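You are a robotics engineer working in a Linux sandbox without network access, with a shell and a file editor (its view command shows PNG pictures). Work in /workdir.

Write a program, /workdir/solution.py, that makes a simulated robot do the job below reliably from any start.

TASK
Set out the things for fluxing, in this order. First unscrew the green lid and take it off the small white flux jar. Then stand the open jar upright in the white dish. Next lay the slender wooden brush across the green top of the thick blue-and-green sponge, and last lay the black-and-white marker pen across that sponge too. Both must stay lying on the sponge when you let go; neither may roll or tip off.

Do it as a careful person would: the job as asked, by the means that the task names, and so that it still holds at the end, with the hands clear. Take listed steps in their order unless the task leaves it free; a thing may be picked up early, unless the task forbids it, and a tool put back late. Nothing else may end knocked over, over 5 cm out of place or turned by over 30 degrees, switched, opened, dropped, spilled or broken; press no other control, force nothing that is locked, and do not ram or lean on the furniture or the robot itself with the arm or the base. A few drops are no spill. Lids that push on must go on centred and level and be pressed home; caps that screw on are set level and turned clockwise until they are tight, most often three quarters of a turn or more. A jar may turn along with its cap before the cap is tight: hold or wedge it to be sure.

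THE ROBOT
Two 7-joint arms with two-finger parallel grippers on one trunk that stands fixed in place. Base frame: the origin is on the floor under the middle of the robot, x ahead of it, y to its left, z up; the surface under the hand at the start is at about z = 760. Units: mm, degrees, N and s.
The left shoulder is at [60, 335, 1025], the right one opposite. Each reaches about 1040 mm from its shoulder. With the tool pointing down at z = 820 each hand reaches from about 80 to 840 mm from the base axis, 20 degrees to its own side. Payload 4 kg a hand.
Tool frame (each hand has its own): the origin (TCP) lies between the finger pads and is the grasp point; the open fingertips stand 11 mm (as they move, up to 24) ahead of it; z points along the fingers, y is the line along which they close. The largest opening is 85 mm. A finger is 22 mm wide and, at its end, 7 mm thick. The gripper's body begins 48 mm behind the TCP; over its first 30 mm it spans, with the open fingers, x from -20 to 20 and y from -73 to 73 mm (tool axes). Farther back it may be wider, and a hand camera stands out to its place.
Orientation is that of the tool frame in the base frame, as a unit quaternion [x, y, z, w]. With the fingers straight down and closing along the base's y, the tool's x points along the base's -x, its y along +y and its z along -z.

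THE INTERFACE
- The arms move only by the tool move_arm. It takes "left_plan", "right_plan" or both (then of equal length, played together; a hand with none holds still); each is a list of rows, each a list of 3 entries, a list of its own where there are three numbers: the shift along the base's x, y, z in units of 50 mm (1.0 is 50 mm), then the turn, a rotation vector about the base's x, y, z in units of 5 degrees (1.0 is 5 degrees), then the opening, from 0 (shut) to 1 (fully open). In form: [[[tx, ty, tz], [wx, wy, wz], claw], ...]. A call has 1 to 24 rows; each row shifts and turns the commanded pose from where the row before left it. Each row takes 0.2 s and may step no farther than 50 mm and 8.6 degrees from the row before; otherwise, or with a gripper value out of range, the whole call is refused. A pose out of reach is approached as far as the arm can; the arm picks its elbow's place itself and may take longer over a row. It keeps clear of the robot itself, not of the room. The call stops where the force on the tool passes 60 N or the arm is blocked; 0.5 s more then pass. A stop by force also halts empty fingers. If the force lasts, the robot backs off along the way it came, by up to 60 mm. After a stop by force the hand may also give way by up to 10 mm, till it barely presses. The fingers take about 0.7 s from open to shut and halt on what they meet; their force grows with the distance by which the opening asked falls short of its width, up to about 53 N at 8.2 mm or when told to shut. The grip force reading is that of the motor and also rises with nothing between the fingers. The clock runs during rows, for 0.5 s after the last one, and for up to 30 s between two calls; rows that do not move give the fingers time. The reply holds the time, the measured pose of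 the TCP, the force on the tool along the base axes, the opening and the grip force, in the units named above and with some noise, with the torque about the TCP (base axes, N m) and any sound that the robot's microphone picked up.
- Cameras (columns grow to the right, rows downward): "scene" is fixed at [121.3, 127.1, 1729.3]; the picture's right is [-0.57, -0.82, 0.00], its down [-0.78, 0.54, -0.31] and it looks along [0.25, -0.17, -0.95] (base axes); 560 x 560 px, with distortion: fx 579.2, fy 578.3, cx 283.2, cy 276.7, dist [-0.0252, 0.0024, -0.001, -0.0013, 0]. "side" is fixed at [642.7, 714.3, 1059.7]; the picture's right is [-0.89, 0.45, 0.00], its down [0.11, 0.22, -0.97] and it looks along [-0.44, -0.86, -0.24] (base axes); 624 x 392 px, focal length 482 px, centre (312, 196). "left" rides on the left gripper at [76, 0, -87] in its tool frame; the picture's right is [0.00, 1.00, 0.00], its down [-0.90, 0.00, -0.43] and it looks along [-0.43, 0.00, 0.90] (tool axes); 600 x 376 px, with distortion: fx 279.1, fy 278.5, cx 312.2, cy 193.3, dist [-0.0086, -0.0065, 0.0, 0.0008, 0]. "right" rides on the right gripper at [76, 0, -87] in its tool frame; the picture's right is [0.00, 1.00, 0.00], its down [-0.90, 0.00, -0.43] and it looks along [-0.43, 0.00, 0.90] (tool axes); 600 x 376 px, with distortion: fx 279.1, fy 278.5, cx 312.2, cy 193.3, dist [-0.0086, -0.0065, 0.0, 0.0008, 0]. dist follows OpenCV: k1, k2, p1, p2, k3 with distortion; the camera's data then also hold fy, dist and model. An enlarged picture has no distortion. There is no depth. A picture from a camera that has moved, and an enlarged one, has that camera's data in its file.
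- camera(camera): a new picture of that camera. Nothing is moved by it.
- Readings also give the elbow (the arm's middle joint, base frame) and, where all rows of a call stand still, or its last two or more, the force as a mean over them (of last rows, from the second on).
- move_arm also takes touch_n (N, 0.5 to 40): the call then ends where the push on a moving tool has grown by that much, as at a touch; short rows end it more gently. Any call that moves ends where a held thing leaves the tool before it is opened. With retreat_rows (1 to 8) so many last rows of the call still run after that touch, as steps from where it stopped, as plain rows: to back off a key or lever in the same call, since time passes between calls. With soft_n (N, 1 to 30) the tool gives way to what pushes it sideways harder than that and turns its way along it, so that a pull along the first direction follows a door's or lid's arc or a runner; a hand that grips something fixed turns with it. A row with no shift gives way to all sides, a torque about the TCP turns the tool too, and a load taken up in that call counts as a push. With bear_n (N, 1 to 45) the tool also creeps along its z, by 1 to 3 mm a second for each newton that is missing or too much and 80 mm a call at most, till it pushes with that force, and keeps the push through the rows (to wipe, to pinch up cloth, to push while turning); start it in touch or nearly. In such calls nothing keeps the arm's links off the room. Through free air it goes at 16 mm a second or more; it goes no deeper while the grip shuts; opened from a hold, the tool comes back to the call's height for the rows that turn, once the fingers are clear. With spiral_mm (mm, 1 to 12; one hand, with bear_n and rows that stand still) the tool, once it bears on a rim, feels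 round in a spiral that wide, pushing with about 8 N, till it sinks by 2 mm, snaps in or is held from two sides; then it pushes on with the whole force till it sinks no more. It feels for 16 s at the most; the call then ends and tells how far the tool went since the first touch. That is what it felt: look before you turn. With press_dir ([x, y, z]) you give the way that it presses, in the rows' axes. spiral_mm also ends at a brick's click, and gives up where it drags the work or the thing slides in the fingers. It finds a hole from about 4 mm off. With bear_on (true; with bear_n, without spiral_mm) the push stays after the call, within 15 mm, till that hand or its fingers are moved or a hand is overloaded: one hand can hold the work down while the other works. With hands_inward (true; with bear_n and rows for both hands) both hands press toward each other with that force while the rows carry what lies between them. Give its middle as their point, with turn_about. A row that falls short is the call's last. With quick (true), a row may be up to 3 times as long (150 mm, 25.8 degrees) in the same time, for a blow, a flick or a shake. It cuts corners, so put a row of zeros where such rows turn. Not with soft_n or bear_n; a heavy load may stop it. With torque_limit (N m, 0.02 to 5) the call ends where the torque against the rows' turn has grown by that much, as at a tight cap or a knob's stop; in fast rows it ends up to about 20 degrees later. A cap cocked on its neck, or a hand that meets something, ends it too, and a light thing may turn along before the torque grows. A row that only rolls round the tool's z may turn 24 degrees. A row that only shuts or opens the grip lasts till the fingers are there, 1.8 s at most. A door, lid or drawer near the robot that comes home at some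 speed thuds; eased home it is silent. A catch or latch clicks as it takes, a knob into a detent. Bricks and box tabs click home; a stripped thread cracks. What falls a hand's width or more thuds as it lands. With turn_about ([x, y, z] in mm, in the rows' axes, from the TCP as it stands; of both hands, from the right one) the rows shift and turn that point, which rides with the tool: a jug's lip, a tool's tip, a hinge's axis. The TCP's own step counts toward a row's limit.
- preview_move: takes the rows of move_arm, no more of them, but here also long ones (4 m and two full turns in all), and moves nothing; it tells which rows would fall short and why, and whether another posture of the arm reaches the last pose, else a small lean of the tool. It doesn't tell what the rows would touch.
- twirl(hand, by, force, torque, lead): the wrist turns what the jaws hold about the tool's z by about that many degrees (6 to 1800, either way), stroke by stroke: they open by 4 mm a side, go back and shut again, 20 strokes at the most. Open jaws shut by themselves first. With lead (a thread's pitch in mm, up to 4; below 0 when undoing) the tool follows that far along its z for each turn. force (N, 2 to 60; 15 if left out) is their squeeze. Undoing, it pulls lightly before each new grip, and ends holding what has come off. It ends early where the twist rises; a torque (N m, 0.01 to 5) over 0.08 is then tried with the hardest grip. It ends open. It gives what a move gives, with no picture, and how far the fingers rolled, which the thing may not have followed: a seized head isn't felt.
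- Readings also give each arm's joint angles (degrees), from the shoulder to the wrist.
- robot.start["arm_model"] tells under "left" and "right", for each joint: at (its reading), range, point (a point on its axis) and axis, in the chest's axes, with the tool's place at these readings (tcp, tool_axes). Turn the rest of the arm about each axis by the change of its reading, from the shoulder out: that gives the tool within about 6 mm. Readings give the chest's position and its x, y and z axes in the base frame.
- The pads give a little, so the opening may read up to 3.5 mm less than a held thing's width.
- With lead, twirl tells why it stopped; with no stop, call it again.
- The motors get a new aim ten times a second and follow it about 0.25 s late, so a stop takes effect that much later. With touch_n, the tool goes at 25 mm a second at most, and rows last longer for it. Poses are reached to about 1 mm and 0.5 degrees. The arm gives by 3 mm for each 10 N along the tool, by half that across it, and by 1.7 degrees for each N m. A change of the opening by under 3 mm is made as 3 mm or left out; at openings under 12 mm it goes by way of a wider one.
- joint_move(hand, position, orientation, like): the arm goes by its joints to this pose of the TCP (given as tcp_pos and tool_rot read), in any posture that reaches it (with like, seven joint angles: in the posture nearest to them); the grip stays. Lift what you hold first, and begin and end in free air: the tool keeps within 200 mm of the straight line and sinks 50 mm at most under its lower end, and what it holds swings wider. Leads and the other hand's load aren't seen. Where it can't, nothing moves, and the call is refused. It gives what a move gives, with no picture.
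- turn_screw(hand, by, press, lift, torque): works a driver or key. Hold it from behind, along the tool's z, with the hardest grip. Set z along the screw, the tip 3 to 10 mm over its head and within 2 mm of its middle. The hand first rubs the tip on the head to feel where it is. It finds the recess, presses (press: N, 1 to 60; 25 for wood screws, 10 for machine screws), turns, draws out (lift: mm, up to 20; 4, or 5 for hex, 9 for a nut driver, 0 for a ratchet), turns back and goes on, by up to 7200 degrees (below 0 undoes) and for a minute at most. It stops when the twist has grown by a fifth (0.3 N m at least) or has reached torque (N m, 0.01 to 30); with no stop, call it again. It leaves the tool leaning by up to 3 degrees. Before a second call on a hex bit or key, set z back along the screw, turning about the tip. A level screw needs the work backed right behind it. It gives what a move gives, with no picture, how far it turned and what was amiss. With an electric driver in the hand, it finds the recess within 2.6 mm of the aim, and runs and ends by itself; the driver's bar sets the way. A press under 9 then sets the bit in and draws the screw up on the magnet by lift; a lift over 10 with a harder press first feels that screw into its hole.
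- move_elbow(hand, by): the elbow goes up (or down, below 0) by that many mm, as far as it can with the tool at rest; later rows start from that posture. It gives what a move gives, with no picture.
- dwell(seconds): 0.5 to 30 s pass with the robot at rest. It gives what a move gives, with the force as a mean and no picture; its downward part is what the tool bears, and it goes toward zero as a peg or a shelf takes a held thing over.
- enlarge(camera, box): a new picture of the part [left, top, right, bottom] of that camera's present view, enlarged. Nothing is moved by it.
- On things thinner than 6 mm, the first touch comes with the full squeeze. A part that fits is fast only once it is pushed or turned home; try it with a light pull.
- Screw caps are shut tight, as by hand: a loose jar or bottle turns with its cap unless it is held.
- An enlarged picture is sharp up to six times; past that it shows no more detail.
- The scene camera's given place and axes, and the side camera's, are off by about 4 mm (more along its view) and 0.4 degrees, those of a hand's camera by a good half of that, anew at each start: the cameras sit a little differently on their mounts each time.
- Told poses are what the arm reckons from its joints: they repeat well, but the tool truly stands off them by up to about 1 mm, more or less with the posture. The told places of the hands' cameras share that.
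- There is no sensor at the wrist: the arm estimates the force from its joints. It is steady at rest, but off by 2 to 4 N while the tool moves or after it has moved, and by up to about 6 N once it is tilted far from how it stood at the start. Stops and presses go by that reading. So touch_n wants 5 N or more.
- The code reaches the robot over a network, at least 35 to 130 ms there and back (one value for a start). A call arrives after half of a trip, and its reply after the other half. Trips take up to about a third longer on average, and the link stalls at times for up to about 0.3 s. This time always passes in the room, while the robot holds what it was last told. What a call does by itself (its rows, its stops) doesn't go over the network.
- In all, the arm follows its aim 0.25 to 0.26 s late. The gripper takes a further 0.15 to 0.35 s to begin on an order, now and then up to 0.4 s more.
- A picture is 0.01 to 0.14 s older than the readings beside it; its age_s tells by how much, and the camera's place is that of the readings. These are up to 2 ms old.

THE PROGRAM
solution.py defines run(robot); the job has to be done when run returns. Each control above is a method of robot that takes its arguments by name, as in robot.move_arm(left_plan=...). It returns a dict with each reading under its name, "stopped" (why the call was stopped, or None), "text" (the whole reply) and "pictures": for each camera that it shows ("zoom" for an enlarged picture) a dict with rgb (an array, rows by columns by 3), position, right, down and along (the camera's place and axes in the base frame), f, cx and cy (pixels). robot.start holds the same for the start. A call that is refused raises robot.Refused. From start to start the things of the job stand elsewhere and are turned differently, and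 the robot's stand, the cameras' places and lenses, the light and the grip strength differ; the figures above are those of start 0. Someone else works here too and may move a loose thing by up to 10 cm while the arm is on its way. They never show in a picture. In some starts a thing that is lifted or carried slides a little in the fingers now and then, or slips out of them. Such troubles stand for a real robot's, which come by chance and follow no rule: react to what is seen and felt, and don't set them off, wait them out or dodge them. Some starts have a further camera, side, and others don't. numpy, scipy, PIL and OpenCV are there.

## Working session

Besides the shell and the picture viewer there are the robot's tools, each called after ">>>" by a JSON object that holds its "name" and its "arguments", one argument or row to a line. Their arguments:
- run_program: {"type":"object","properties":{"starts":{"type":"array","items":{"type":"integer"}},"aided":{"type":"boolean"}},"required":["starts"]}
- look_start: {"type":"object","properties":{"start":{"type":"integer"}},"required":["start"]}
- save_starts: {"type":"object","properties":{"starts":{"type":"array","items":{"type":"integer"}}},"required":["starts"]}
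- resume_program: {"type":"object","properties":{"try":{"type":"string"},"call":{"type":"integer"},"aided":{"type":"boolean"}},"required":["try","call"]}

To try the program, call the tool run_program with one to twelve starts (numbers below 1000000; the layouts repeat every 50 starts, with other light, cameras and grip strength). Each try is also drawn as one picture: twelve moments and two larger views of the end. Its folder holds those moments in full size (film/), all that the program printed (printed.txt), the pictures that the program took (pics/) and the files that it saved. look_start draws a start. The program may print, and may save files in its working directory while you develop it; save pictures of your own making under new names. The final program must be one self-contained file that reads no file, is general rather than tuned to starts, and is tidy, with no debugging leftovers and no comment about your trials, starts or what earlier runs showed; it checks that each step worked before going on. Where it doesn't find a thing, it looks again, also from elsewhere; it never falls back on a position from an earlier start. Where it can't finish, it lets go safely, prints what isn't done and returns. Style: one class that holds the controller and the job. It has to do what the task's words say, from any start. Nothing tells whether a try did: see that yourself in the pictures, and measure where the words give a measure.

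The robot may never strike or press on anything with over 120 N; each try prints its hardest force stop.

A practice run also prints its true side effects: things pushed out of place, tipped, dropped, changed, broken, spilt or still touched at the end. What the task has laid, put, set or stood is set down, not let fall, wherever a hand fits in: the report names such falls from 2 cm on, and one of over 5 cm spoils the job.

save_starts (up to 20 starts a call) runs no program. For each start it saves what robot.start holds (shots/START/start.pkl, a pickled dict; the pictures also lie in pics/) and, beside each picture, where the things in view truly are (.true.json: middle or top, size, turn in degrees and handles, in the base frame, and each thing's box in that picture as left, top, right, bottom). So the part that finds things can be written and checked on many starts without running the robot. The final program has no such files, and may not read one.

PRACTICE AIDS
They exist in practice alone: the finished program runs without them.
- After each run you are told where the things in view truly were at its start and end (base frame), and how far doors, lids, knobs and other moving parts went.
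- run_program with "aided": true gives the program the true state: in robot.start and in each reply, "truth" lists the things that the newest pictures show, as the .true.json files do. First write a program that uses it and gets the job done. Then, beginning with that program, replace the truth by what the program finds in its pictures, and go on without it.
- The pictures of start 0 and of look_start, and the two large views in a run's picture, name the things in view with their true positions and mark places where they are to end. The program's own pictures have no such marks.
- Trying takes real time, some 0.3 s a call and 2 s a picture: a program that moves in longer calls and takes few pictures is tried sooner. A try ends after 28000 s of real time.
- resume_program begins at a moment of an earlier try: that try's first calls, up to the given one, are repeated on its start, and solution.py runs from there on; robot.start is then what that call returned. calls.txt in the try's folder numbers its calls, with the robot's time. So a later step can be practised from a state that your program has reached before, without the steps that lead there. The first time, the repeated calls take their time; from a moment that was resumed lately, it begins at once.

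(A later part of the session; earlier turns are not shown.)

View /workdir/pics/m0.png

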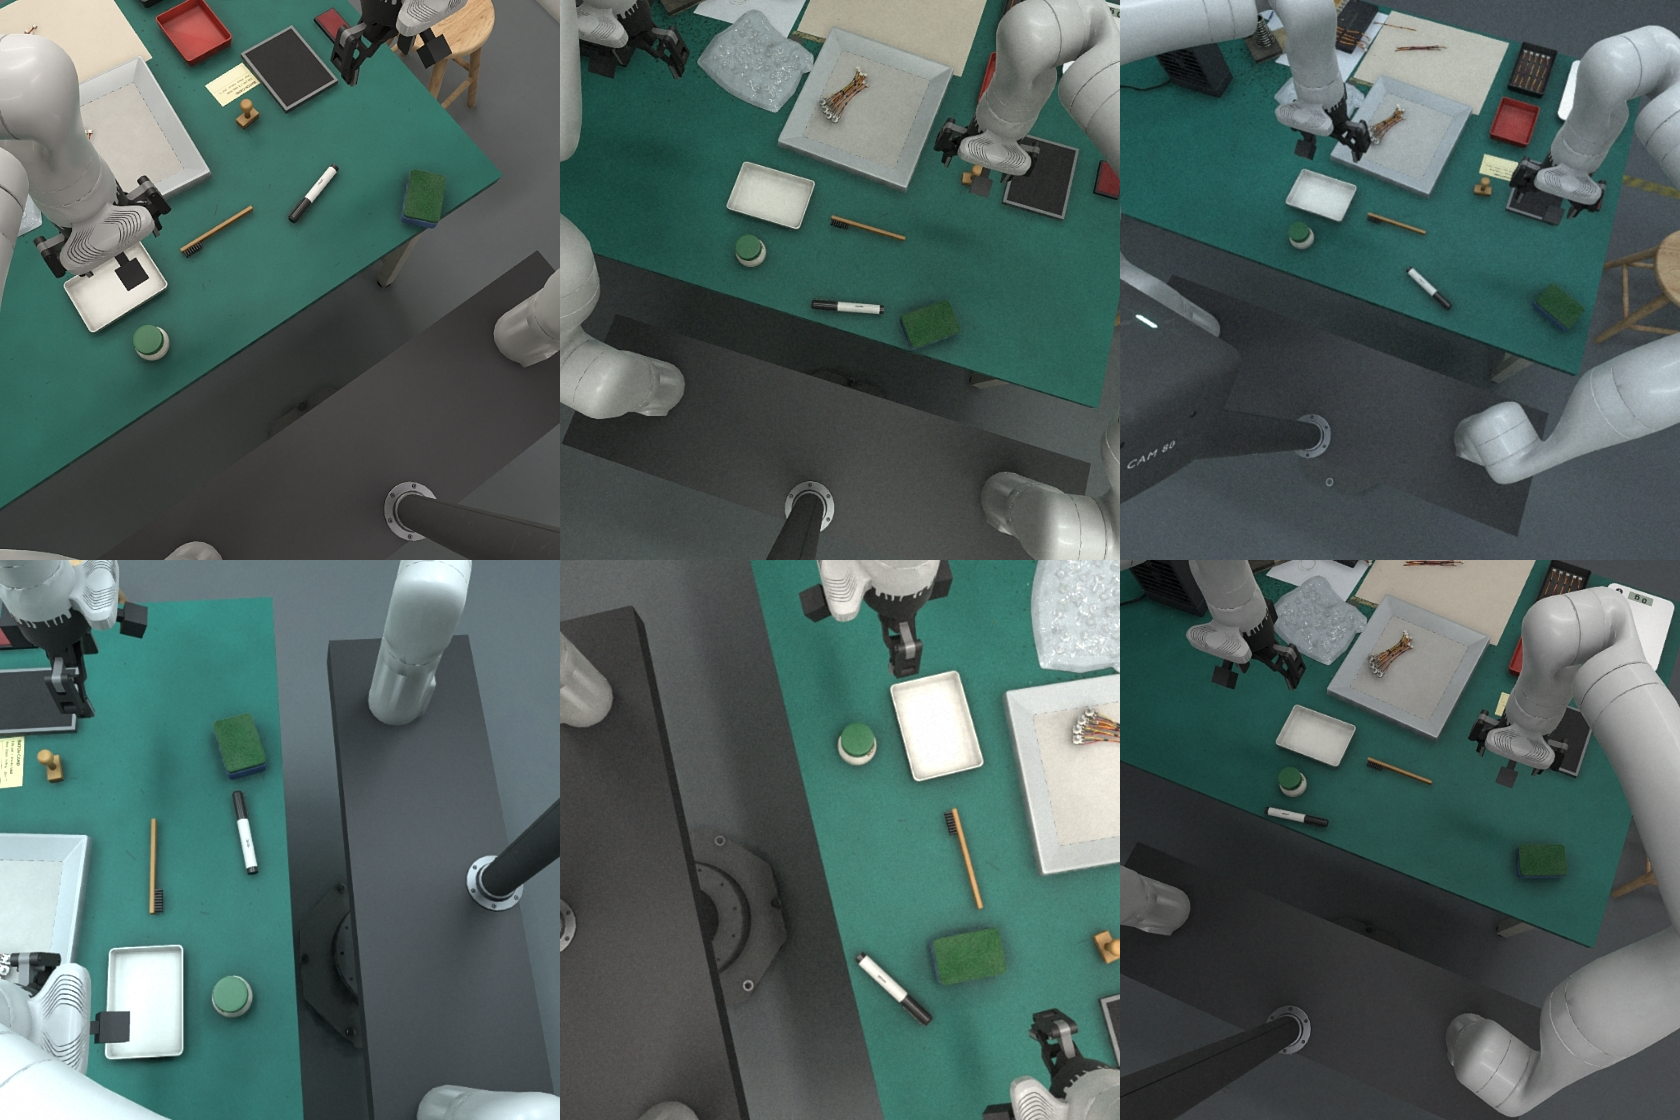

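View /workdir/pics/m6.png

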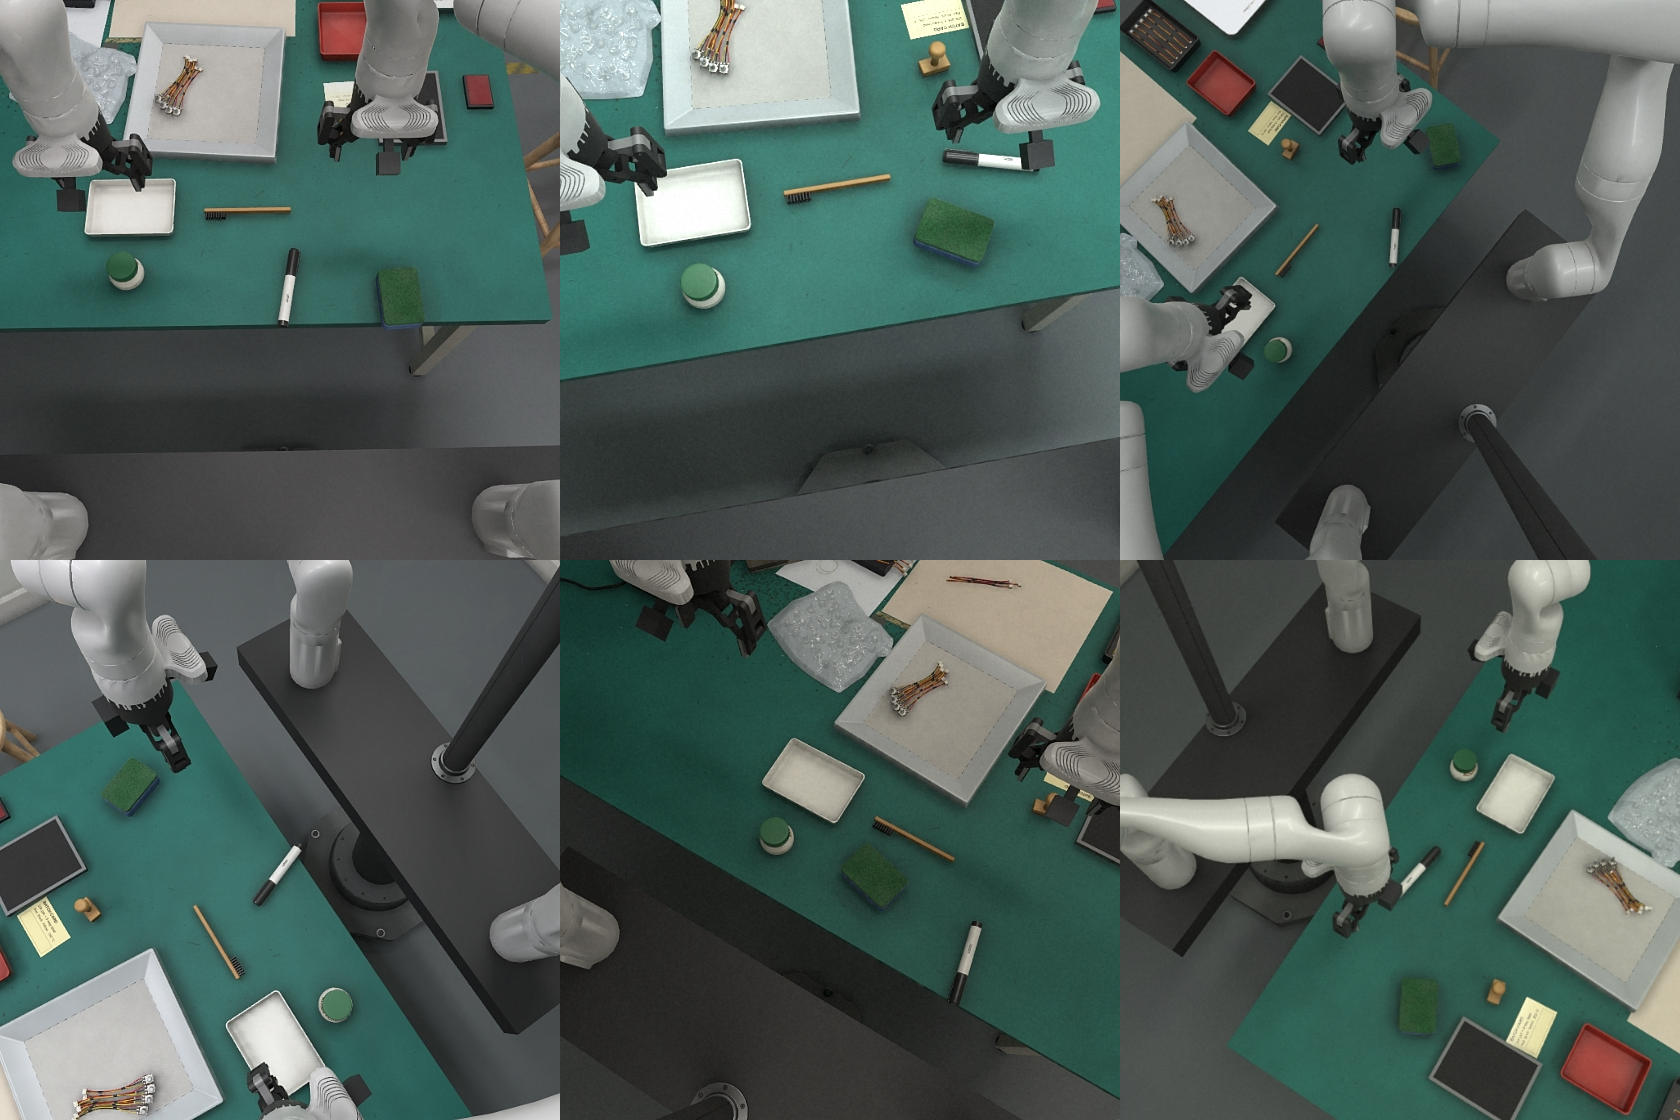

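View /workdir/pics/m12.png

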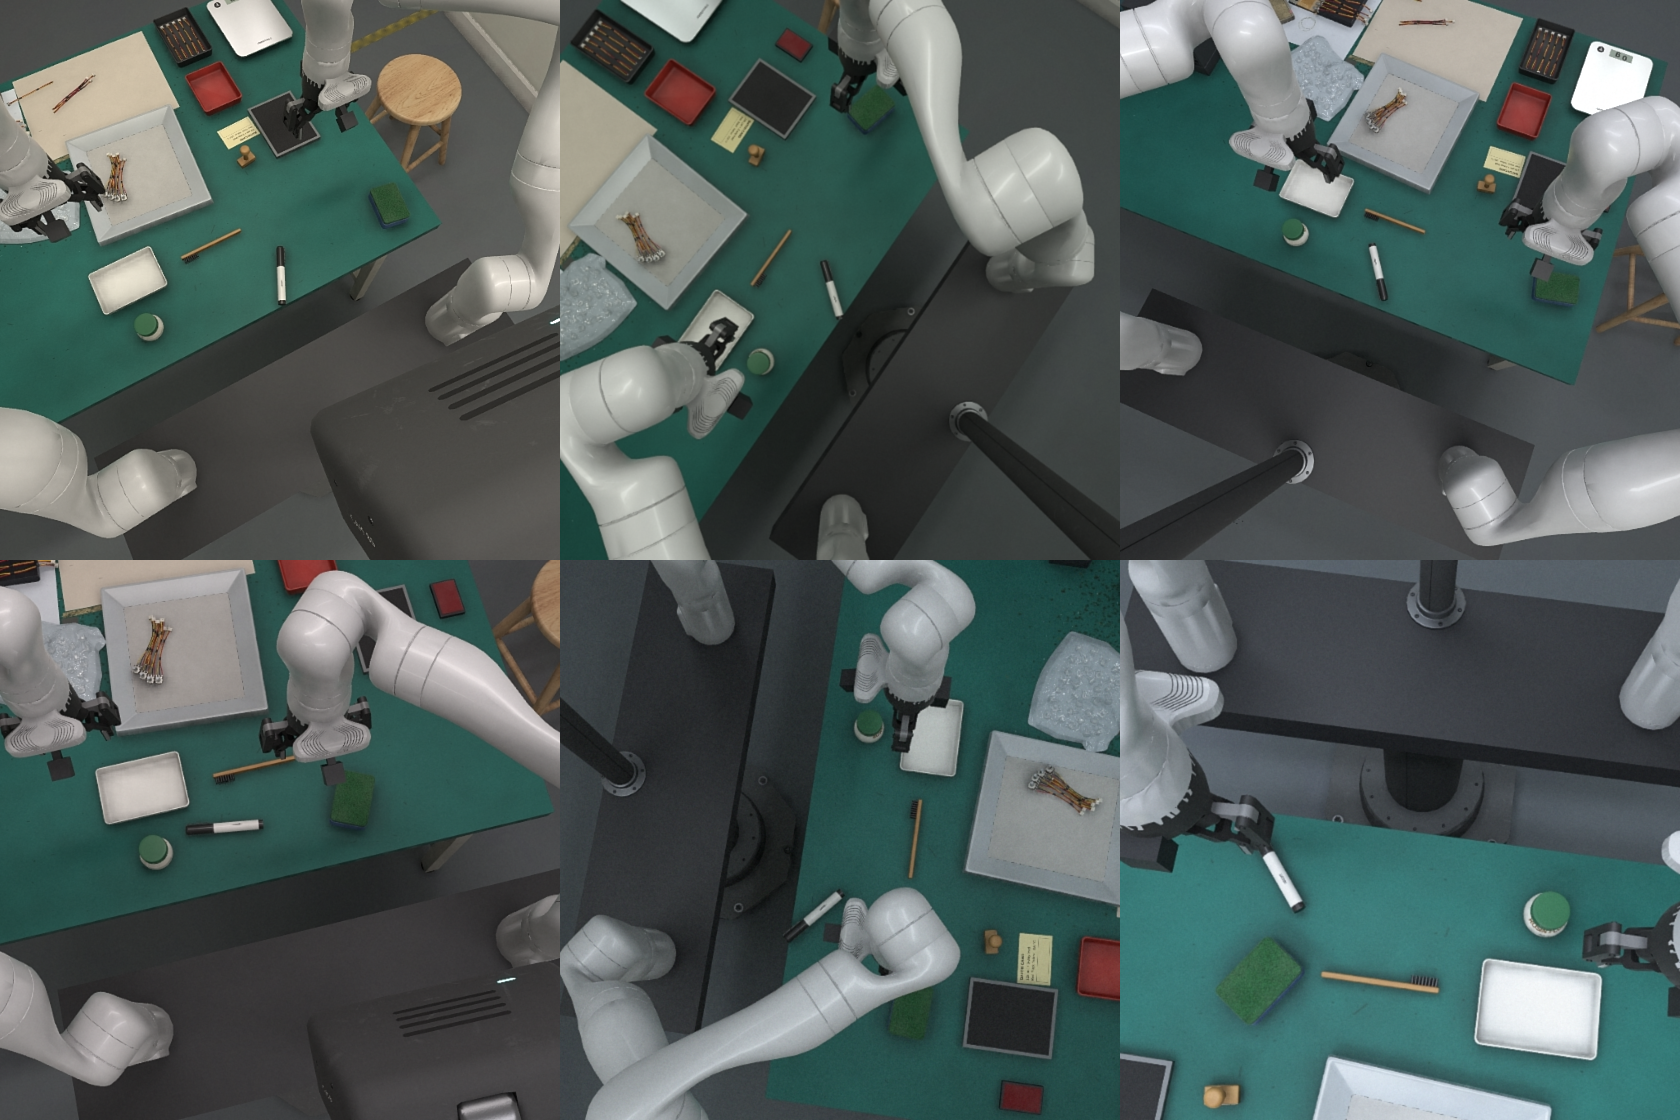

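```bash
mkdir -p /workdir/dev && cd /workdir && cat > dev/base.py <<'E'
import numpy as np, cv2, time, pickle
from scipy.spatial.transform import Rotation as Rot
from PIL import Image
def down(yaw):
    return Rot.from_euler('z',yaw,degrees=True)*Rot.from_quat([0,1,0,0])
def aim(yaw,pitch):
    # tool z points along heading yaw, pitch below horizontal, camera on top
    y,p=np.radians([yaw,pitch])
    z=np.array([np.cos(y)*np.cos(p),np.sin(y)*np.cos(p),-np.sin(p)])
    x=np.array([np.cos(y)*np.sin(p),np.sin(y)*np.sin(p),np.cos(p)])
    return Rot.from_matrix(np.column_stack([x,np.cross(z,x),z]))
class B:
    def __init__(s,robot):
        s.r=robot; s.last=robot.start; s.claw={h:min(1,s.last[h+'_grip_width']/85) for h in('left','right')}; s.truth={}
        s.note(robot.start)
    def note(s,rep):
        if 'left_tcp_pos' in rep: s.last=rep
        t=rep.get('truth')
        if t:
            if isinstance(t,dict): t=t.get('things',t)
            try:
                for k in t: s.truth[k['name']]=k
            except Exception as e: print('truth?',str(t)[:300])
        return rep
    def pos(s,h): return np.array(s.last[h+'_tcp_pos'],float)
    def rot(s,h): return Rot.from_quat(s.last[h+'_tool_rot'])
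    def rows(s,h,p=None,R=None,step=40,turn=8,claw=None):
        d=np.zeros(3) if p is None else np.array(p,float)-s.pos(h)
        w=np.zeros(3) if R is None else (R*s.rot(h).inv()).as_rotvec(degrees=True)
        n=int(max(1,np.ceil(np.linalg.norm(d)/step),np.ceil(np.linalg.norm(w)/turn)))
        if claw is not None: s.claw[h]=claw
        return [[(d/n/50).tolist(),(w/n/5).tolist(),s.claw[h]] for _ in range(n)]
    def play(s,h,rows,**kw):
        for i in range(0,len(rows),24):
            rep=s.note(s.r.move_arm(**{h+'_plan':rows[i:i+24]},**kw))
            if rep['stopped']: print('STOP',rep['stopped']); break
        return rep
    def go(s,h,p=None,R=None,step=40,turn=8,claw=None,**kw):
        rep=s.play(h,s.rows(h,p,R,step,turn,claw),**kw)
        s.show(h,p)
        return rep
    def show(s,h,p=None):
        l=s.last
        print(h,'t',l['t'],'want',None if p is None else np.round(p,1),'at',l[h+'_tcp_pos'],'F',l[h+'_ft_force'],'M',l[h+'_moment'],'w',l[h+'_grip_width'],'g',l[h+'_grasp_force'],'J',l[h+'_joint angles'])
    def grip(s,h,claw):
        return s.go(h,claw=claw)
    def zoom(s,cam,p,r,name):
        pic=s.note(s.r.camera(camera=cam))['pictures'][cam]
        d=np.array(p)-pic['position']; z=d@pic['along']
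        u=pic['cx']+pic['f']*(d@pic['right'])/z; v=pic['cy']+pic['f']*(d@pic['down'])/z; q=pic['f']*r/z
        H,W=pic['rgb'].shape[:2]
        box=[int(max(0,u-q)),int(max(0,v-q)),int(min(W,u+q)),int(min(H,v+q))]
        rep=s.r.enlarge(camera=cam,box=box); z=rep['pictures']['zoom']
        print(name,box,{k:(v.shape if k=='rgb' else v) for k,v in z.items()})
        Image.fromarray(z['rgb']).save(name+'.png')
        return z
E
cat > dev/e1.py <<'E'
def run(robot):
    b=B(robot)
    print(type(robot.start['truth']), str(robot.start['truth'])[:300])
    t=time.time()
    rep=b.go('left',[430,400,1050]); print(time.time()-t, rep.keys(), list(rep['pictures'])); print(rep['text'])
    b.zoom('side',[400,200,785],45,'z_side_jar')
    b.zoom('side',[509,0,766],60,'z_side_brush')
    b.zoom('side',[476,-182,766],60,'z_side_marker')
    b.zoom('side',[352,-337,776],60,'z_side_sponge')
    for n,p,yaw in [('jar',[400,200,800],0),('brush',[509,0,766],0),('marker',[476,-182,769],19),('sponge',[352,-337,780],0)]:
        R=down(yaw)
        b.go('right',np.array(p)+R.apply([-40,0,-110]),R)
        b.zoom('right',p,90,'z_'+n)
    b.go('right',[450,-100,950],down(0))
    b.go('left',[400,330,900],aim(-90,20))
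    b.zoom('side',b.pos('left')+[0,100,30],200,'z_hand')
    print(robot.preview_move(left_plan=b.rows('left',[400,200,780]))['text'])
    robot.camera(camera='scene'); robot.camera(camera='left')
E
cat dev/base.py dev/e1.py > solution.py
```

```text
(no output)
```

>>> {"name": "run_program", "arguments": {
  "starts": [0],
  "aided": true
}}

```text
start 0: the program ran to its end; ended at 21 s after 28 calls; force stops 0; side effects: none; picture: runs/002_start0/film.png
truly, at the start (base frame, mm): flux jar middle [400.0, 200.0, 781.0], turned 90.0 degrees; white weighing dish top [520.0, 200.0, 762.0], turned 90.0 degrees; flux brush middle [509.0, 0.0, 766.0], turned 90.0 degrees; bench sponge middle [352.0, -337.0, 776.0]; marker pen middle [476.0, -182.0, 769.0], turned 109.0 degrees; flux jar lid middle [400.0, 200.0, 800.0], turned 90.0 degrees; weighing dish middle [520.0, 200.0, 770.0], turned 90.0 degrees; inspection stamp middle [675.0, -170.0, 788.0], turned 100.0 degrees; clean filter cassette middle [725.0, -300.0, 766.0], turned 90.0 degrees; potentiometer shaft middle [717.0, 133.0, 780.0], turned to 150.0 degrees (shut 0.0, open 300.0); potentiometer shaft middle [722.0, 148.0, 780.0], turned to 150.0 degrees (shut 0.0, open 300.0); potentiometer shaft middle [733.0, 160.0, 780.0], turned to 150.0 degrees (shut 0.0, open 300.0); wired potentiometer middle [721.0, 132.0, 769.0], turned 165.0 degrees; wired potentiometer middle [725.0, 147.0, 769.0], turned 158.0 degrees; wired potentiometer middle [736.0, 158.0, 769.0], turned 151.0 degrees; potentiometer shaft middle [748.0, 170.0, 780.0], turned to 150.0 degrees (shut 0.0, open 300.0)
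truly, at the end (base frame, mm): flux jar middle [400.0, 200.0, 781.0], turned 90.0 degrees; white weighing dish top [520.0, 200.0, 762.0], turned 90.0 degrees; flux brush middle [509.0, 0.0, 766.0], turned 90.0 degrees; bench sponge middle [352.0, -337.0, 776.0]; marker pen middle [476.0, -182.0, 769.0], turned 109.0 degrees; flux jar lid middle [400.0, 200.0, 800.0], turned 90.0 degrees; weighing dish middle [520.0, 200.0, 770.0], turned 90.0 degrees; inspection stamp middle [675.0, -170.0, 788.0], turned 100.0 degrees; bagged potentiometer middle [740.0, 307.0, 769.0], turned 5.0 degrees; bagged potentiometer middle [738.0, 275.0, 766.0], turned 178.0 degrees; batch card middle [760.0, -190.0, 760.0], turned 93.0 degrees; bagged potentiometer middle [751.0, 292.0, 766.0], turned -161.0 degrees; potentiometer shaft middle [755.0, 263.0, 764.0], turned to 150.0 degrees (shut 0.0, open 300.0); clean filter cassette middle [725.0, -300.0, 766.0], turned 90.0 degrees; bagged potentiometer middle [761.0, 349.0, 768.0], turned -70.0 degrees; potentiometer shaft middle [722.0, 148.0, 780.0], turned to 150.0 degrees (shut 0.0, open 300.0)
truly, parts that move: potentiometer shaft turns from 0 (shut) to 300 (open) degrees: 150 at the start, 150 to 150 on the way, 150 at the end; potentiometer shaft turns from 0 (shut) to 300 (open) degrees: 150 at the start, 150 to 150 on the way, 150 at the end; potentiometer shaft turns from 0 (shut) to 300 (open) degrees: 150 at the start, 150 to 150 on the way, 150 at the end; potentiometer shaft turns from 0 (shut) to 300 (open) degrees: 150 at the start, 150 to 150 on the way, 150 at the end; potentiometer shaft turns from 0 (shut) to 300 (open) degrees: 150 at the start, 150 to 150 on the way, 150 at the end; potentiometer shaft turns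 from 0 (shut) to 300 (open) degrees: 150 at the start, 150 to 150 on the way, 150 at the end; lead wire turns from 0 (shut) to 100 (open) degrees: -0.1 at the start, -0.1 to -0.1 on the way, -0.1 at the end; lead wire turns from 0 (shut) to 100 (open) degrees: -0.1 at the start, -0.1 to -0.1 on the way, -0.1 at the end
7, 'cx': 1028.2, 'cy': 150.8, 'age_s': 0.11, 'rgb': (392, 624, 3)}
right t 7.4 want [440. 200. 910.] at [440.1, 200.5, 910.9] F [0.2, 1.0, 1.2] M [-0.15, 0.06, -0.07] w 85.2 g 0.1 J [39.7, 61.8, -51.2, 43.5, 43.5, 87.8, 107.8]
z_jar [180, 0, 439, 246] {'position': array([363.8, 201.3, 998.1]), 'right': array([-1.1e-03,  1.0e+00,  3.0e-04]), 'down': array([9.019e-01, 8.000e-04, 4.317e-01]), 'along': array([ 4.317e-01,  8.000e-04, -9.019e-01]), 'f': 422.6, 'cx': 304.4, 'cy': 296.3, 'age_s': 0.04, 'rgb': (377, 600, 3)}
right t 9.8 want [549.   0. 876.] at [548.4, -0.5, 875.9] F [-0.5, 0.9, 0.3] M [-0.2, -0.16, 0.08] w 85.2 g 0.2 J [11.1, 57.2, -53.9, 66.8, 44.2, 76.2, 118.7]
z_brush [181, 0, 440, 248] {'position': array([472.8,   1.3, 963.2]), 'right': array([ 3.7e-03,  1.0e+00, -5.0e-04]), 'down': array([ 0.9039, -0.0031,  0.4279]), 'along': array([ 0.4279, -0.0021, -0.9039]), 'f': 419.1, 'cx': 302.9, 'cy': 293.8, 'age_s': 0.037, 'rgb': (377, 600, 3)}
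right t 12.4 want [ 513.8 -169.   879. ] at [513.7, -167.4, 878.7] F [-0.4, -0.8, 0.1] M [-0.06, 0.07, -0.11] w 85.2 g 0.0 J [-14.9, 49.8, -63.2, 92.4, 47.5, 68.2, 140.1]
z_marker [179, 0, 439, 246] {'position': array([ 441.7, -191. ,  966. ]), 'right': array([-0.327 ,  0.945 , -0.0045]), 'down': array([0.8513, 0.2966, 0.4328]), 'along': array([ 0.4103,  0.1377, -0.9014]), 'f': 422.5, 'cx': 305.2, 'cy': 296.2, 'age_s': 0.032, 'rgb': (377, 600, 3)}
right t 14.5 want [ 392. -337.  890.] at [391.4, -337.5, 889.6] F [-1.0, 0.2, 0.0] M [-0.09, -0.12, 0.03] w 85.2 g 0.1 J [-51.8, 35.5, -72.2, 119.7, 41.6, 55.5, 137.1]
z_sponge [180, 0, 440, 247] {'position': array([ 315.1, -337.6,  976.6]), 'right': array([-0.003,  1.   ,  0.008]), 'down': array([ 9.000e-01, -8.000e-04,  4.358e-01]), 'along': array([ 0.4358,  0.0085, -0.9   ]), 'f': 420.9, 'cx': 303.7, 'cy': 295.0, 'age_s': 0.042, 'rgb': (377, 600, 3)}
right t 16.9 want [ 450 -100  950] at [450.6, -100.7, 949.9] F [1.0, 3.0, 1.8] M [-0.61, 0.07, -0.05] w 85.2 g 0.0 J [-6.6, 39.7, -63.2, 91.5, 36.6, 72.5, 116.9]
left t 20.3 want [400 330 900] at [399.2, 329.3, 900.5] F [1.3, 0.2, 1.1] M [0.02, -0.02, -0.42] w 85.2 g 0.1 J [-64.2, 57.8, -36.8, 105.7, -27.0, 69.5, 140.3]
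z_hand [171, 0, 624, 392] {'position': array([ 642.7,  714.3, 1059.7]), 'right': array([-0.8913,  0.4533,  0.    ]), 'down': array([ 0.1104,  0.2172, -0.9699]), 'along': array([-0.4397, -0.8645, -0.2436]), 'f': 482.1, 'cx': 312.0, 'cy': 196.0, 'age_s': 0.077, 'rgb': (392, 624, 3)}
every row is in reach
```

```bash
cd /workdir/runs/002_start0; ls . pics film; head -c 3500 printed.txt; cat calls.txt | cut -c1-150 | head -10; cat > /workdir/dev/mont.py <<'E'
import sys
from PIL import Image
out,cols=sys.argv[1],int(sys.argv[2]); ims=[Image.open(f) for f in sys.argv[3:]]
w=max(i.width for i in ims); h=max(i.height for i in ims)
M=Image.new('RGB',(w*cols,h*((len(ims)+cols-1)//cols)))
for k,i in enumerate(ims): M.paste(i,((k%cols)*w,(k//cols)*h))
M.save(out)
E
python3 /workdir/dev/mont.py /workdir/pics/a.png 3 $(find . -name 'z_*.png' | sort)
```

```text
.:
calls.txt
film
film.png
pics
printed.txt
solution.py
z_brush.png
z_hand.png
z_jar.png
z_marker.png
z_side_brush.png
z_side_jar.png
z_side_marker.png
z_side_sponge.png
z_sponge.png

film:
00_0s.png
01_0s.png
02_7s.png
03_7s.png
04_12s.png
05_12s.png
06_20s.png
07_20s.png
08_21s.png
09_21s.png
10_21s.png
11_21s.png

pics:
000_left.json
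000_left.png
000_right.json
000_right.png
000_scene.json
000_scene.png
000_side.json
000_side.png
002_side.json
002_side.png
003_zoom.json
003_zoom.png
004_side.json
004_side.png
005_zoom.json
005_zoom.png
006_side.json
006_side.png
007_zoom.json
007_zoom.png
008_side.json
008_side.png
009_zoom.json
009_zoom.png
012_right.json
012_right.png
013_zoom.json
013_zoom.png
015_right.json
015_right.png
016_zoom.json
016_zoom.png
019_right.json
019_right.png
020_zoom.json
020_zoom.png
022_right.json
022_right.png
023_zoom.json
023_zoom.png
027_side.json
027_side.png
028_zoom.json
028_zoom.png
030_scene.json
030_scene.png
031_left.json
031_left.png
<class 'list'> [{'name': 'flux jar', 'centre': [400.0, 200.0, 781.0], 'size': [56.0, 56.0, 43.0], 'yaw': 90.0, 'tilt': 0, 'foot_top_z': [760.0, 803.0]}, {'name': 'white weighing dish', 'top': [520.0, 200.0, 762.0], 'size': [136.0, 90.0], 'yaw': 90.0}, {'name': 'flux brush', 'centre': [509.0, 0.0, 766.0], 'size': [
left t 2.2 want [ 430  400 1050] at [430.6, 399.0, 1050.6] F [1.2, -0.3, 1.4] M [-0.03, 0.04, -0.03] w 85.2 g 0.0 J [-53.5, 17.3, -56.0, 93.4, 14.5, 77.1, 175.4]
2.16833758354187 dict_keys(['stopped', 'text', 't', 'left_tcp_pos', 'left_tool_rot', 'left_ft_force', 'left_moment', 'left_grip_width', 'left_grasp_force', 'left_joint angles', 'left_elbow', 'right_tcp_pos', 'right_tool_rot', 'right_ft_force', 'right_moment', 'right_grip_width', 'right_grasp_force', 'right_joint angles', 'right_elbow', "left joints allow a turn about the tool's z of", 'chest position', 'chest axes', 'truth', 'pictures']) []
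t: 2.2
left_tcp_pos: [430.6, 399.0, 1050.6]
left_tool_rot: [0.0, 1.0, -0.001, 0.001]
left_ft_force: [1.2, -0.3, 1.4]
left_moment: [-0.03, 0.04, -0.03]
left_grip_width: 85.2
left_grasp_force: 0.0
left_joint angles: [-53.5, 17.3, -56.0, 93.4, 14.5, 77.1, 175.4]
left_elbow: [125.1, 431.0, 1427.9]
right_tcp_pos: [473.2, -267.7, 1076.5]
right_tool_rot: [-0.001, 1.0, 0.0, 0.001]
right_ft_force: [0.0, -0.8, 2.2]
right_moment: [0.08, 0.03, -0.02]
right_grip_width: 85.2
right_grasp_force: 0.0
right_joint angles: [-36.0, 31.5, -75.5, 82.2, 30.4, 89.2, 142.4]
right_elbow: [228.0, -464.1, 1386.9]
left joints allow a turn about the tool's z of: [50.0, -360.0]
chest position: [0.0, -0.2, 1024.7]
chest axes: [[1.0, 0.0, 0.0], [0.0, 1.0, 0.0], [0.0, 0.0, 1.0]]
z_side_jar [263, 260, 333, 330] {'position': array([ 642.7,  714.3, 1059.7]), 'right': array([-0.8913,  0.4533,  0.    ]), 'down': array([ 0.1104,  0.2172, -0.9699]), 'along': array([-0.4397, -0.8645, -0.2436]), 'f': 2700.0, 'cx': 390.4, 'cy': -358.4, 'age_s': 0.081, 'rgb': (392, 624, 3)}
z_side_brush [141, 231, 218, 308] {'position': array([ 642.7,  714.3, 1059.7]), 'right': array([-0.8913,  0.4533,  0.    ]), 'down': array([ 0.1104,  0.2172, -0.9699]), 'along': array([-0.4397, -0.8645, -0.2436]), 'f': 2454.6, 'cx': 986.5, 'cy': -178.2, 'age_s': 0.079, 'rgb': (392, 624, 3)}
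z_side_marker [145, 202, 208, 265] {'position': array([ 642.7,  714.3, 1059.7]), 'right': array([-0.8913,  0.4533,  0.    ]), 'down': array([ 0.1104,  0.2172, -0.9699]), 'along': array([-0.4397, -0.8645, -0.2436]), 'f': 3000.0, 'cx': 1155.1, 'cy': -37.3, 'age_s': 0.123, 'rgb': (392, 624, 3)}
z_side_sponge [191, 176, 243, 228] {'position': array([ 642.7,  714.3, 1059.7]), 'right': array([-0.8913,  0.4533,  0.    ]), 'down': array([ 0.1104,  0.2172, -0.9699]), 'along': array([-0.4397, -0.8645, -0.2436]), 'f': 3634.7, 'cx': 1028.2, 'cy': 150.8, 'age_s': 0.11, 'rgb': (392, 624, 3)}
right t 7.4 want [440. 200. 910.] at [440.1, 200.5, 910.9] F [0.2, 1.0, 1.2] M [-0.15, 0.06, -0.07] w 85.2 g 0.1 J [39.7, 61.8, -51.2, 43.5, 43.5, 87.8, 107.8]
z_jar [180, 0, 439, 246] {'position': array([363.8, 201.3, 998.1]), 'right': array([-1.1e-03,  1.0e+00,  3.0e-04]), 'down': array([9.019e-01, 8.000e-04, 4.317e-01]), 'along': array([ 4.317e-01,  8.000e-04, -9.019e-01]), 'f': 422.6, 'cx': 304.4, 'cy': 296.3, 'age_s': 0.04, 'rgb': (377, 600, 3)}
right t 9.8 want [549.   0. 876.] at [548.4, -0.5, 875.9] F [-0.5, 0.9, 0.3] M [-0.2, -0.16, 0.08] w 85.2 g 0.2 J [11.1, 57.2, -53.9, 66.8, 44.2, 76.2, 118.7]
z_brush [181, 0, 440, 248] {'position': a1 2.2 s move_arm
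2 2.2 s camera
3 2.3 s enlarge
4 2.5 s camera
5 2.6 s enlarge
6 2.9 s camera
7 3.0 s enlarge
8 3.2 s camera
9 3.3 s enlarge
10 7.4 s move_arm
```

View /workdir/pics/a.png

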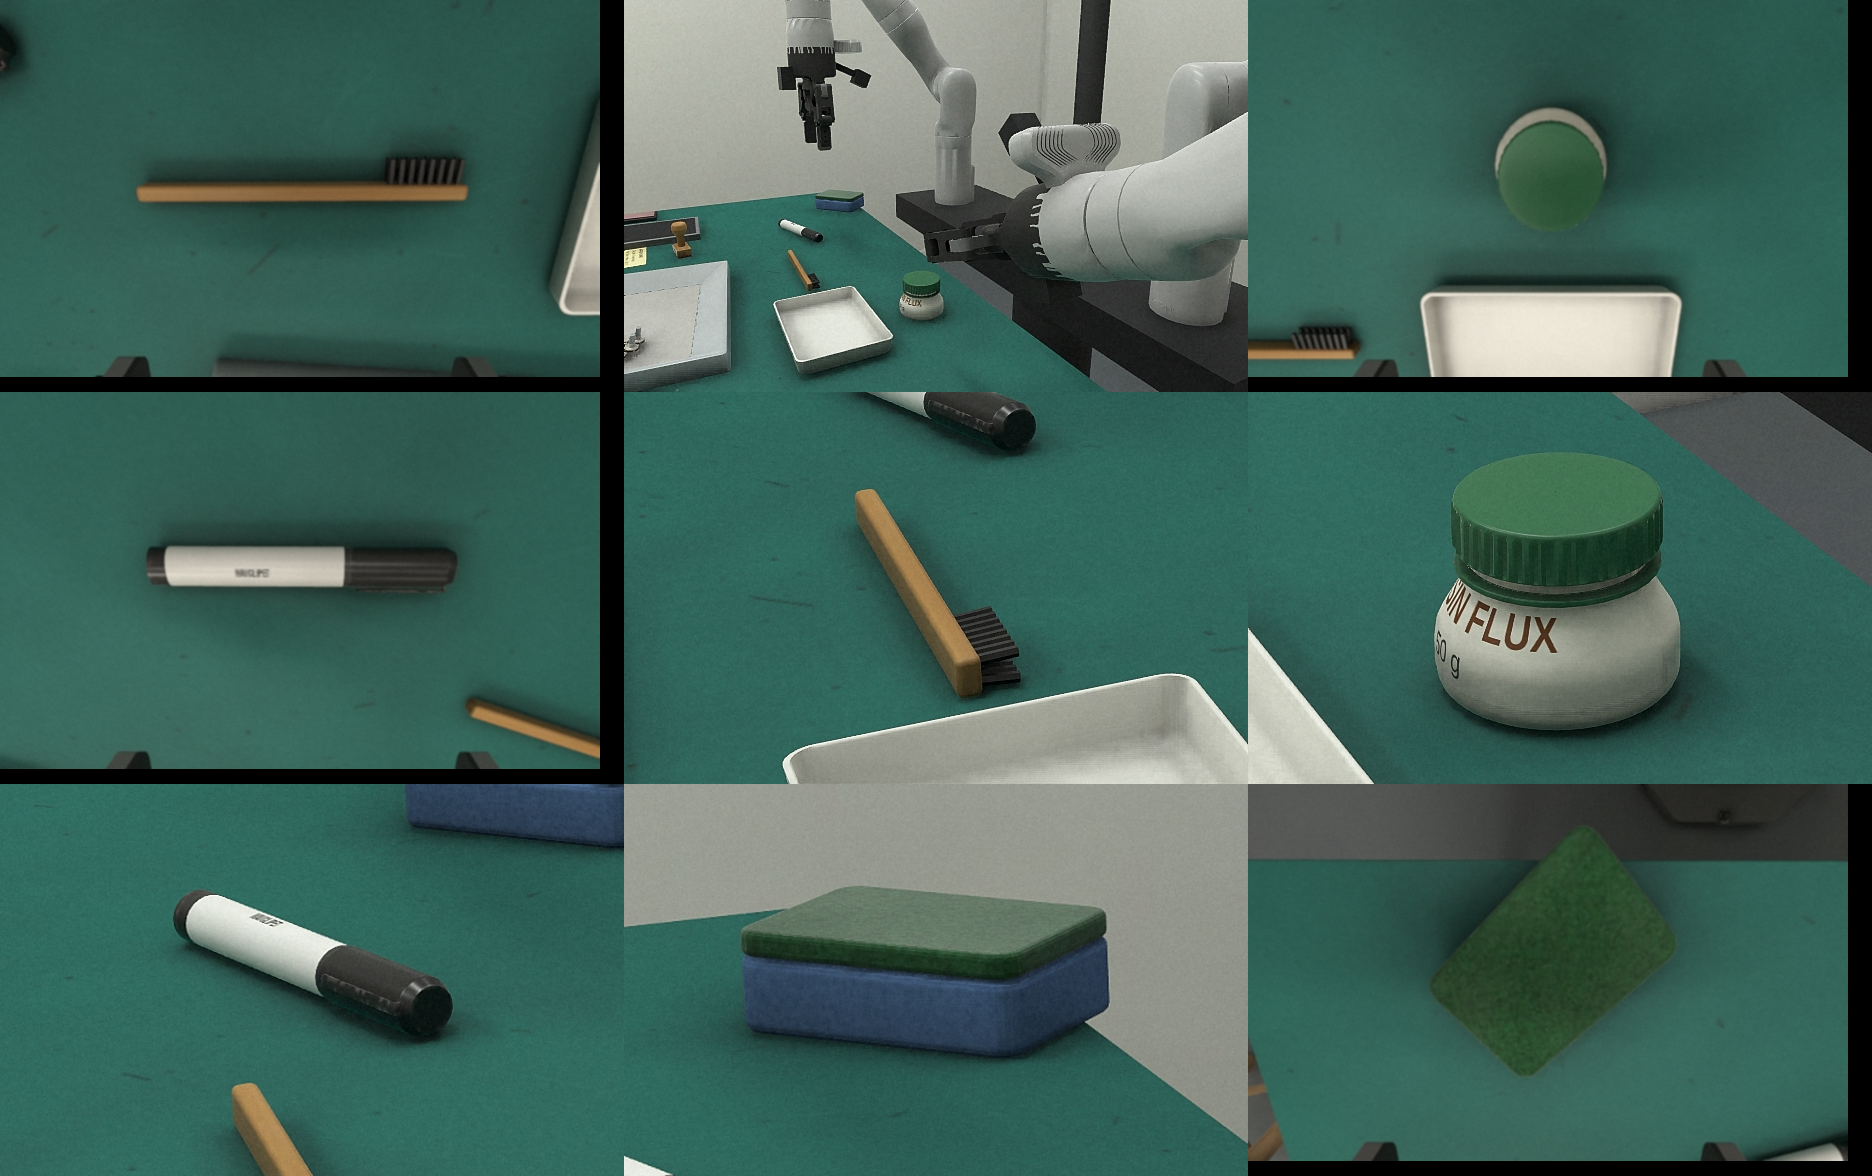

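```bash
cd /workdir && cat > dev/e2.py <<'E'
def run(robot):
    b=B(robot)
    cam=np.array([642.7,714.3,1059.7]); p=np.array([450,380,900.])
    v=p-cam; yaw=np.degrees(np.arctan2(v[1],v[0]))
    b.go('left',p,down(yaw+90),claw=56/85); b.go('left',p,down(yaw+90))
    z=b.zoom('side',p+[0,0,80],130,'z_a'); pickle.dump((z,b.pos('left'),b.rot('left').as_quat()),open('za.pkl','wb'))
    b.go('left',p,down(yaw+180),claw=47/85); b.go('left',p,down(yaw+180))
    z=b.zoom('side',p+[0,0,80],130,'z_b'); pickle.dump((z,b.pos('left'),b.rot('left').as_quat()),open('zb.pkl','wb'))
    b.go('left',[450,400,800],down(0))
    for w in (85,65,56,47,35,18,7):
        b.go('left',[450,400,792],claw=w/85)
        b.grip('left',w/85)
        print('touch',w); b.go('left',[450,400,765],step=2,touch_n=5)
        b.show('left')
    b.go('left',[450,400,900],claw=62/85)
    for pitch in (35,30,25,20,15):
        b.go('left',[450,350,830],aim(-90,pitch))
        b.go('left',[450,350,810],aim(-90,pitch))
        print('pitch',pitch); b.go('left',[450,350,770],step=2,touch_n=5)
        if pitch==20: b.zoom('side',b.pos('left')+[0,50,30],130,'z_c')
        b.go('left',[450,350,830])
E
cat dev/base.py dev/e2.py > solution.py
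```

```text
(no output)
```

>>> {"name": "run_program", "arguments": {
  "starts": [0],
  "aided": true
}}

```text
start 0: the program ran to its end; ended at 76 s after 53 calls; force stops 0; side effects: none; picture: runs/003_start0/film.png
truly, at the start (base frame, mm): flux jar middle [400.0, 200.0, 781.0], turned 90.0 degrees; white weighing dish top [520.0, 200.0, 762.0], turned 90.0 degrees; flux brush middle [509.0, 0.0, 766.0], turned 90.0 degrees; bench sponge middle [352.0, -337.0, 776.0]; marker pen middle [476.0, -182.0, 769.0], turned 109.0 degrees; flux jar lid middle [400.0, 200.0, 800.0], turned 90.0 degrees; weighing dish middle [520.0, 200.0, 770.0], turned 90.0 degrees; inspection stamp middle [675.0, -170.0, 788.0], turned 100.0 degrees; clean filter cassette middle [725.0, -300.0, 766.0], turned 90.0 degrees; potentiometer shaft middle [717.0, 133.0, 780.0], turned to 150.0 degrees (shut 0.0, open 300.0); potentiometer shaft middle [722.0, 148.0, 780.0], turned to 150.0 degrees (shut 0.0, open 300.0); potentiometer shaft middle [733.0, 160.0, 780.0], turned to 150.0 degrees (shut 0.0, open 300.0); wired potentiometer middle [721.0, 132.0, 769.0], turned 165.0 degrees; wired potentiometer middle [725.0, 147.0, 769.0], turned 158.0 degrees; wired potentiometer middle [736.0, 158.0, 769.0], turned 151.0 degrees; potentiometer shaft middle [748.0, 170.0, 780.0], turned to 150.0 degrees (shut 0.0, open 300.0)
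truly, at the end (base frame, mm): flux jar middle [400.0, 200.0, 781.0], turned 90.0 degrees; white weighing dish top [520.0, 200.0, 762.0], turned 90.0 degrees; flux brush middle [509.0, 0.0, 766.0], turned 90.0 degrees; bench sponge middle [352.0, -337.0, 776.0]; marker pen middle [476.0, -182.0, 769.0], turned 109.0 degrees; flux jar lid middle [400.0, 200.0, 800.0], turned 90.0 degrees; weighing dish middle [520.0, 200.0, 770.0], turned 90.0 degrees; potentiometer shaft middle [734.0, 275.0, 778.0], turned to 150.0 degrees (shut 0.0, open 300.0); bagged potentiometer middle [740.0, 307.0, 769.0], turned 5.0 degrees; bagged potentiometer middle [738.0, 275.0, 766.0], turned 178.0 degrees; potentiometer shaft middle [748.0, 291.0, 778.0], turned to 150.0 degrees (shut 0.0, open 300.0); bagged potentiometer middle [753.0, 331.0, 766.0], turned -3.0 degrees; bagged potentiometer middle [751.0, 292.0, 766.0], turned -161.0 degrees; bagged potentiometer middle [761.0, 349.0, 768.0], turned -70.0 degrees; potentiometer shaft middle [755.0, 263.0, 764.0], turned to 150.0 degrees (shut 0.0, open 300.0); bagged potentiometer middle [764.0, 270.0, 769.0], turned -143.0 degrees
truly, parts that move: potentiometer shaft turns from 0 (shut) to 300 (open) degrees: 150 at the start, 150 to 150 on the way, 150 at the end; potentiometer shaft turns from 0 (shut) to 300 (open) degrees: 150 at the start, 150 to 150 on the way, 150 at the end; potentiometer shaft turns from 0 (shut) to 300 (open) degrees: 150 at the start, 150 to 150 on the way, 150 at the end; potentiometer shaft turns from 0 (shut) to 300 (open) degrees: 150 at the start, 150 to 150 on the way, 150 at the end; potentiometer shaft turns from 0 (shut) to 300 (open) degrees: 150 at the start, 150 to 150 on the way, 150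 at the end; potentiometer shaft turns from 0 (shut) to 300 (open) degrees: 150 at the start, 150 to 150 on the way, 150 at the end; potentiometer shaft turns from 0 (shut) to 300 (open) degrees: 150 at the start, 150 to 150 on the way, 150 at the end
09.8] F [1.1, 0.8, 3.5] M [0.33, -0.08, -0.34] w 62.4 g 0.0 J [-66.7, 75.7, -50.8, 94.5, -4.5, 61.6, 122.3]
pitch 25
STOP stopped in row 19 (left hand): the force on the tool changed by as much as was asked; the commanded pose now lies on the row's line, as far along as the tool got
left t 63.0 want [450 350 770] at [449.4, 349.1, 777.5] F [0.9, 0.8, 3.0] M [0.18, -0.07, -0.2] w 62.4 g 0.1 J [-66.1, 79.2, -49.2, 93.3, -2.9, 60.0, 124.0]
left t 64.0 want [450 350 830] at [450.4, 350.8, 830.4] F [-0.4, 0.3, 2.7] M [0.2, -0.05, -0.19] w 62.4 g 0.0 J [-67.2, 73.4, -52.0, 95.1, -5.3, 62.5, 120.9]
left t 64.7 want [450 350 830] at [450.1, 350.1, 829.4] F [0.7, -0.7, 2.1] M [0.15, -0.08, -0.26] w 62.4 g 0.0 J [-67.8, 77.6, -52.5, 92.5, -6.0, 66.0, 122.8]
left t 65.5 want [450 350 810] at [450.0, 349.5, 809.9] F [0.8, 1.3, 1.4] M [-0.02, -0.08, -0.29] w 62.4 g 0.0 J [-67.7, 79.8, -51.5, 92.2, -5.2, 64.7, 123.8]
pitch 20
STOP stopped in row 16 (left hand): the force on the tool changed by as much as was asked; the commanded pose now lies on the row's line, as far along as the tool got
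left t 69.3 want [450 350 770] at [449.8, 349.6, 781.2] F [-1.1, -0.7, 4.1] M [0.36, -0.07, -0.06] w 62.4 g 0.0 J [-67.1, 82.8, -50.1, 90.8, -3.8, 63.8, 125.3]
z_c [195, 220, 495, 392] {'position': array([ 642.7,  714.3, 1059.7]), 'right': array([-0.8913,  0.4533,  0.    ]), 'down': array([ 0.1104,  0.2172, -0.9699]), 'along': array([-0.4397, -0.8645, -0.2436]), 'f': 1002.9, 'cx': 243.4, 'cy': -15.7, 'age_s': 0.086, 'rgb': (392, 624, 3)}
left t 70.6 want [450 350 830] at [449.5, 349.5, 830.8] F [0.9, 1.5, 2.5] M [0.05, -0.12, -0.29] w 62.4 g 0.1 J [-68.2, 77.5, -52.8, 93.2, -6.0, 65.2, 122.4]
left t 71.4 want [450 350 830] at [451.4, 351.1, 828.9] F [0.9, -0.1, 2.2] M [0.15, -0.1, -0.33] w 62.4 g 0.1 J [-68.7, 81.7, -53.1, 90.4, -7.0, 68.6, 123.9]
left t 72.1 want [450 350 810] at [448.9, 348.6, 809.9] F [0.9, 2.0, 2.8] M [0.16, -0.09, -0.31] w 62.4 g 0.1 J [-68.4, 83.8, -52.1, 89.9, -6.0, 67.9, 125.0]
pitch 15
STOP stopped in row 13 (left hand): the force on the tool changed by as much as was asked; the commanded pose now lies on the row's line, as far along as the tool got
left t 75.4 want [450 350 770] at [450.1, 349.7, 789.2] F [2.2, 0.1, 1.5] M [0.08, 0.01, -0.5] w 62.4 g 0.0 J [-67.9, 85.7, -51.1, 88.6, -4.9, 67.5, 126.0]
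left t 76.4 want [450 350 830] at [449.8, 350.8, 830.2] F [1.0, 1.3, 1.2] M [-0.06, -0.13, -0.45] w 62.4 g 0.1 J [-68.9, 81.4, -53.2, 90.8, -6.8, 68.4, 123.6]
```

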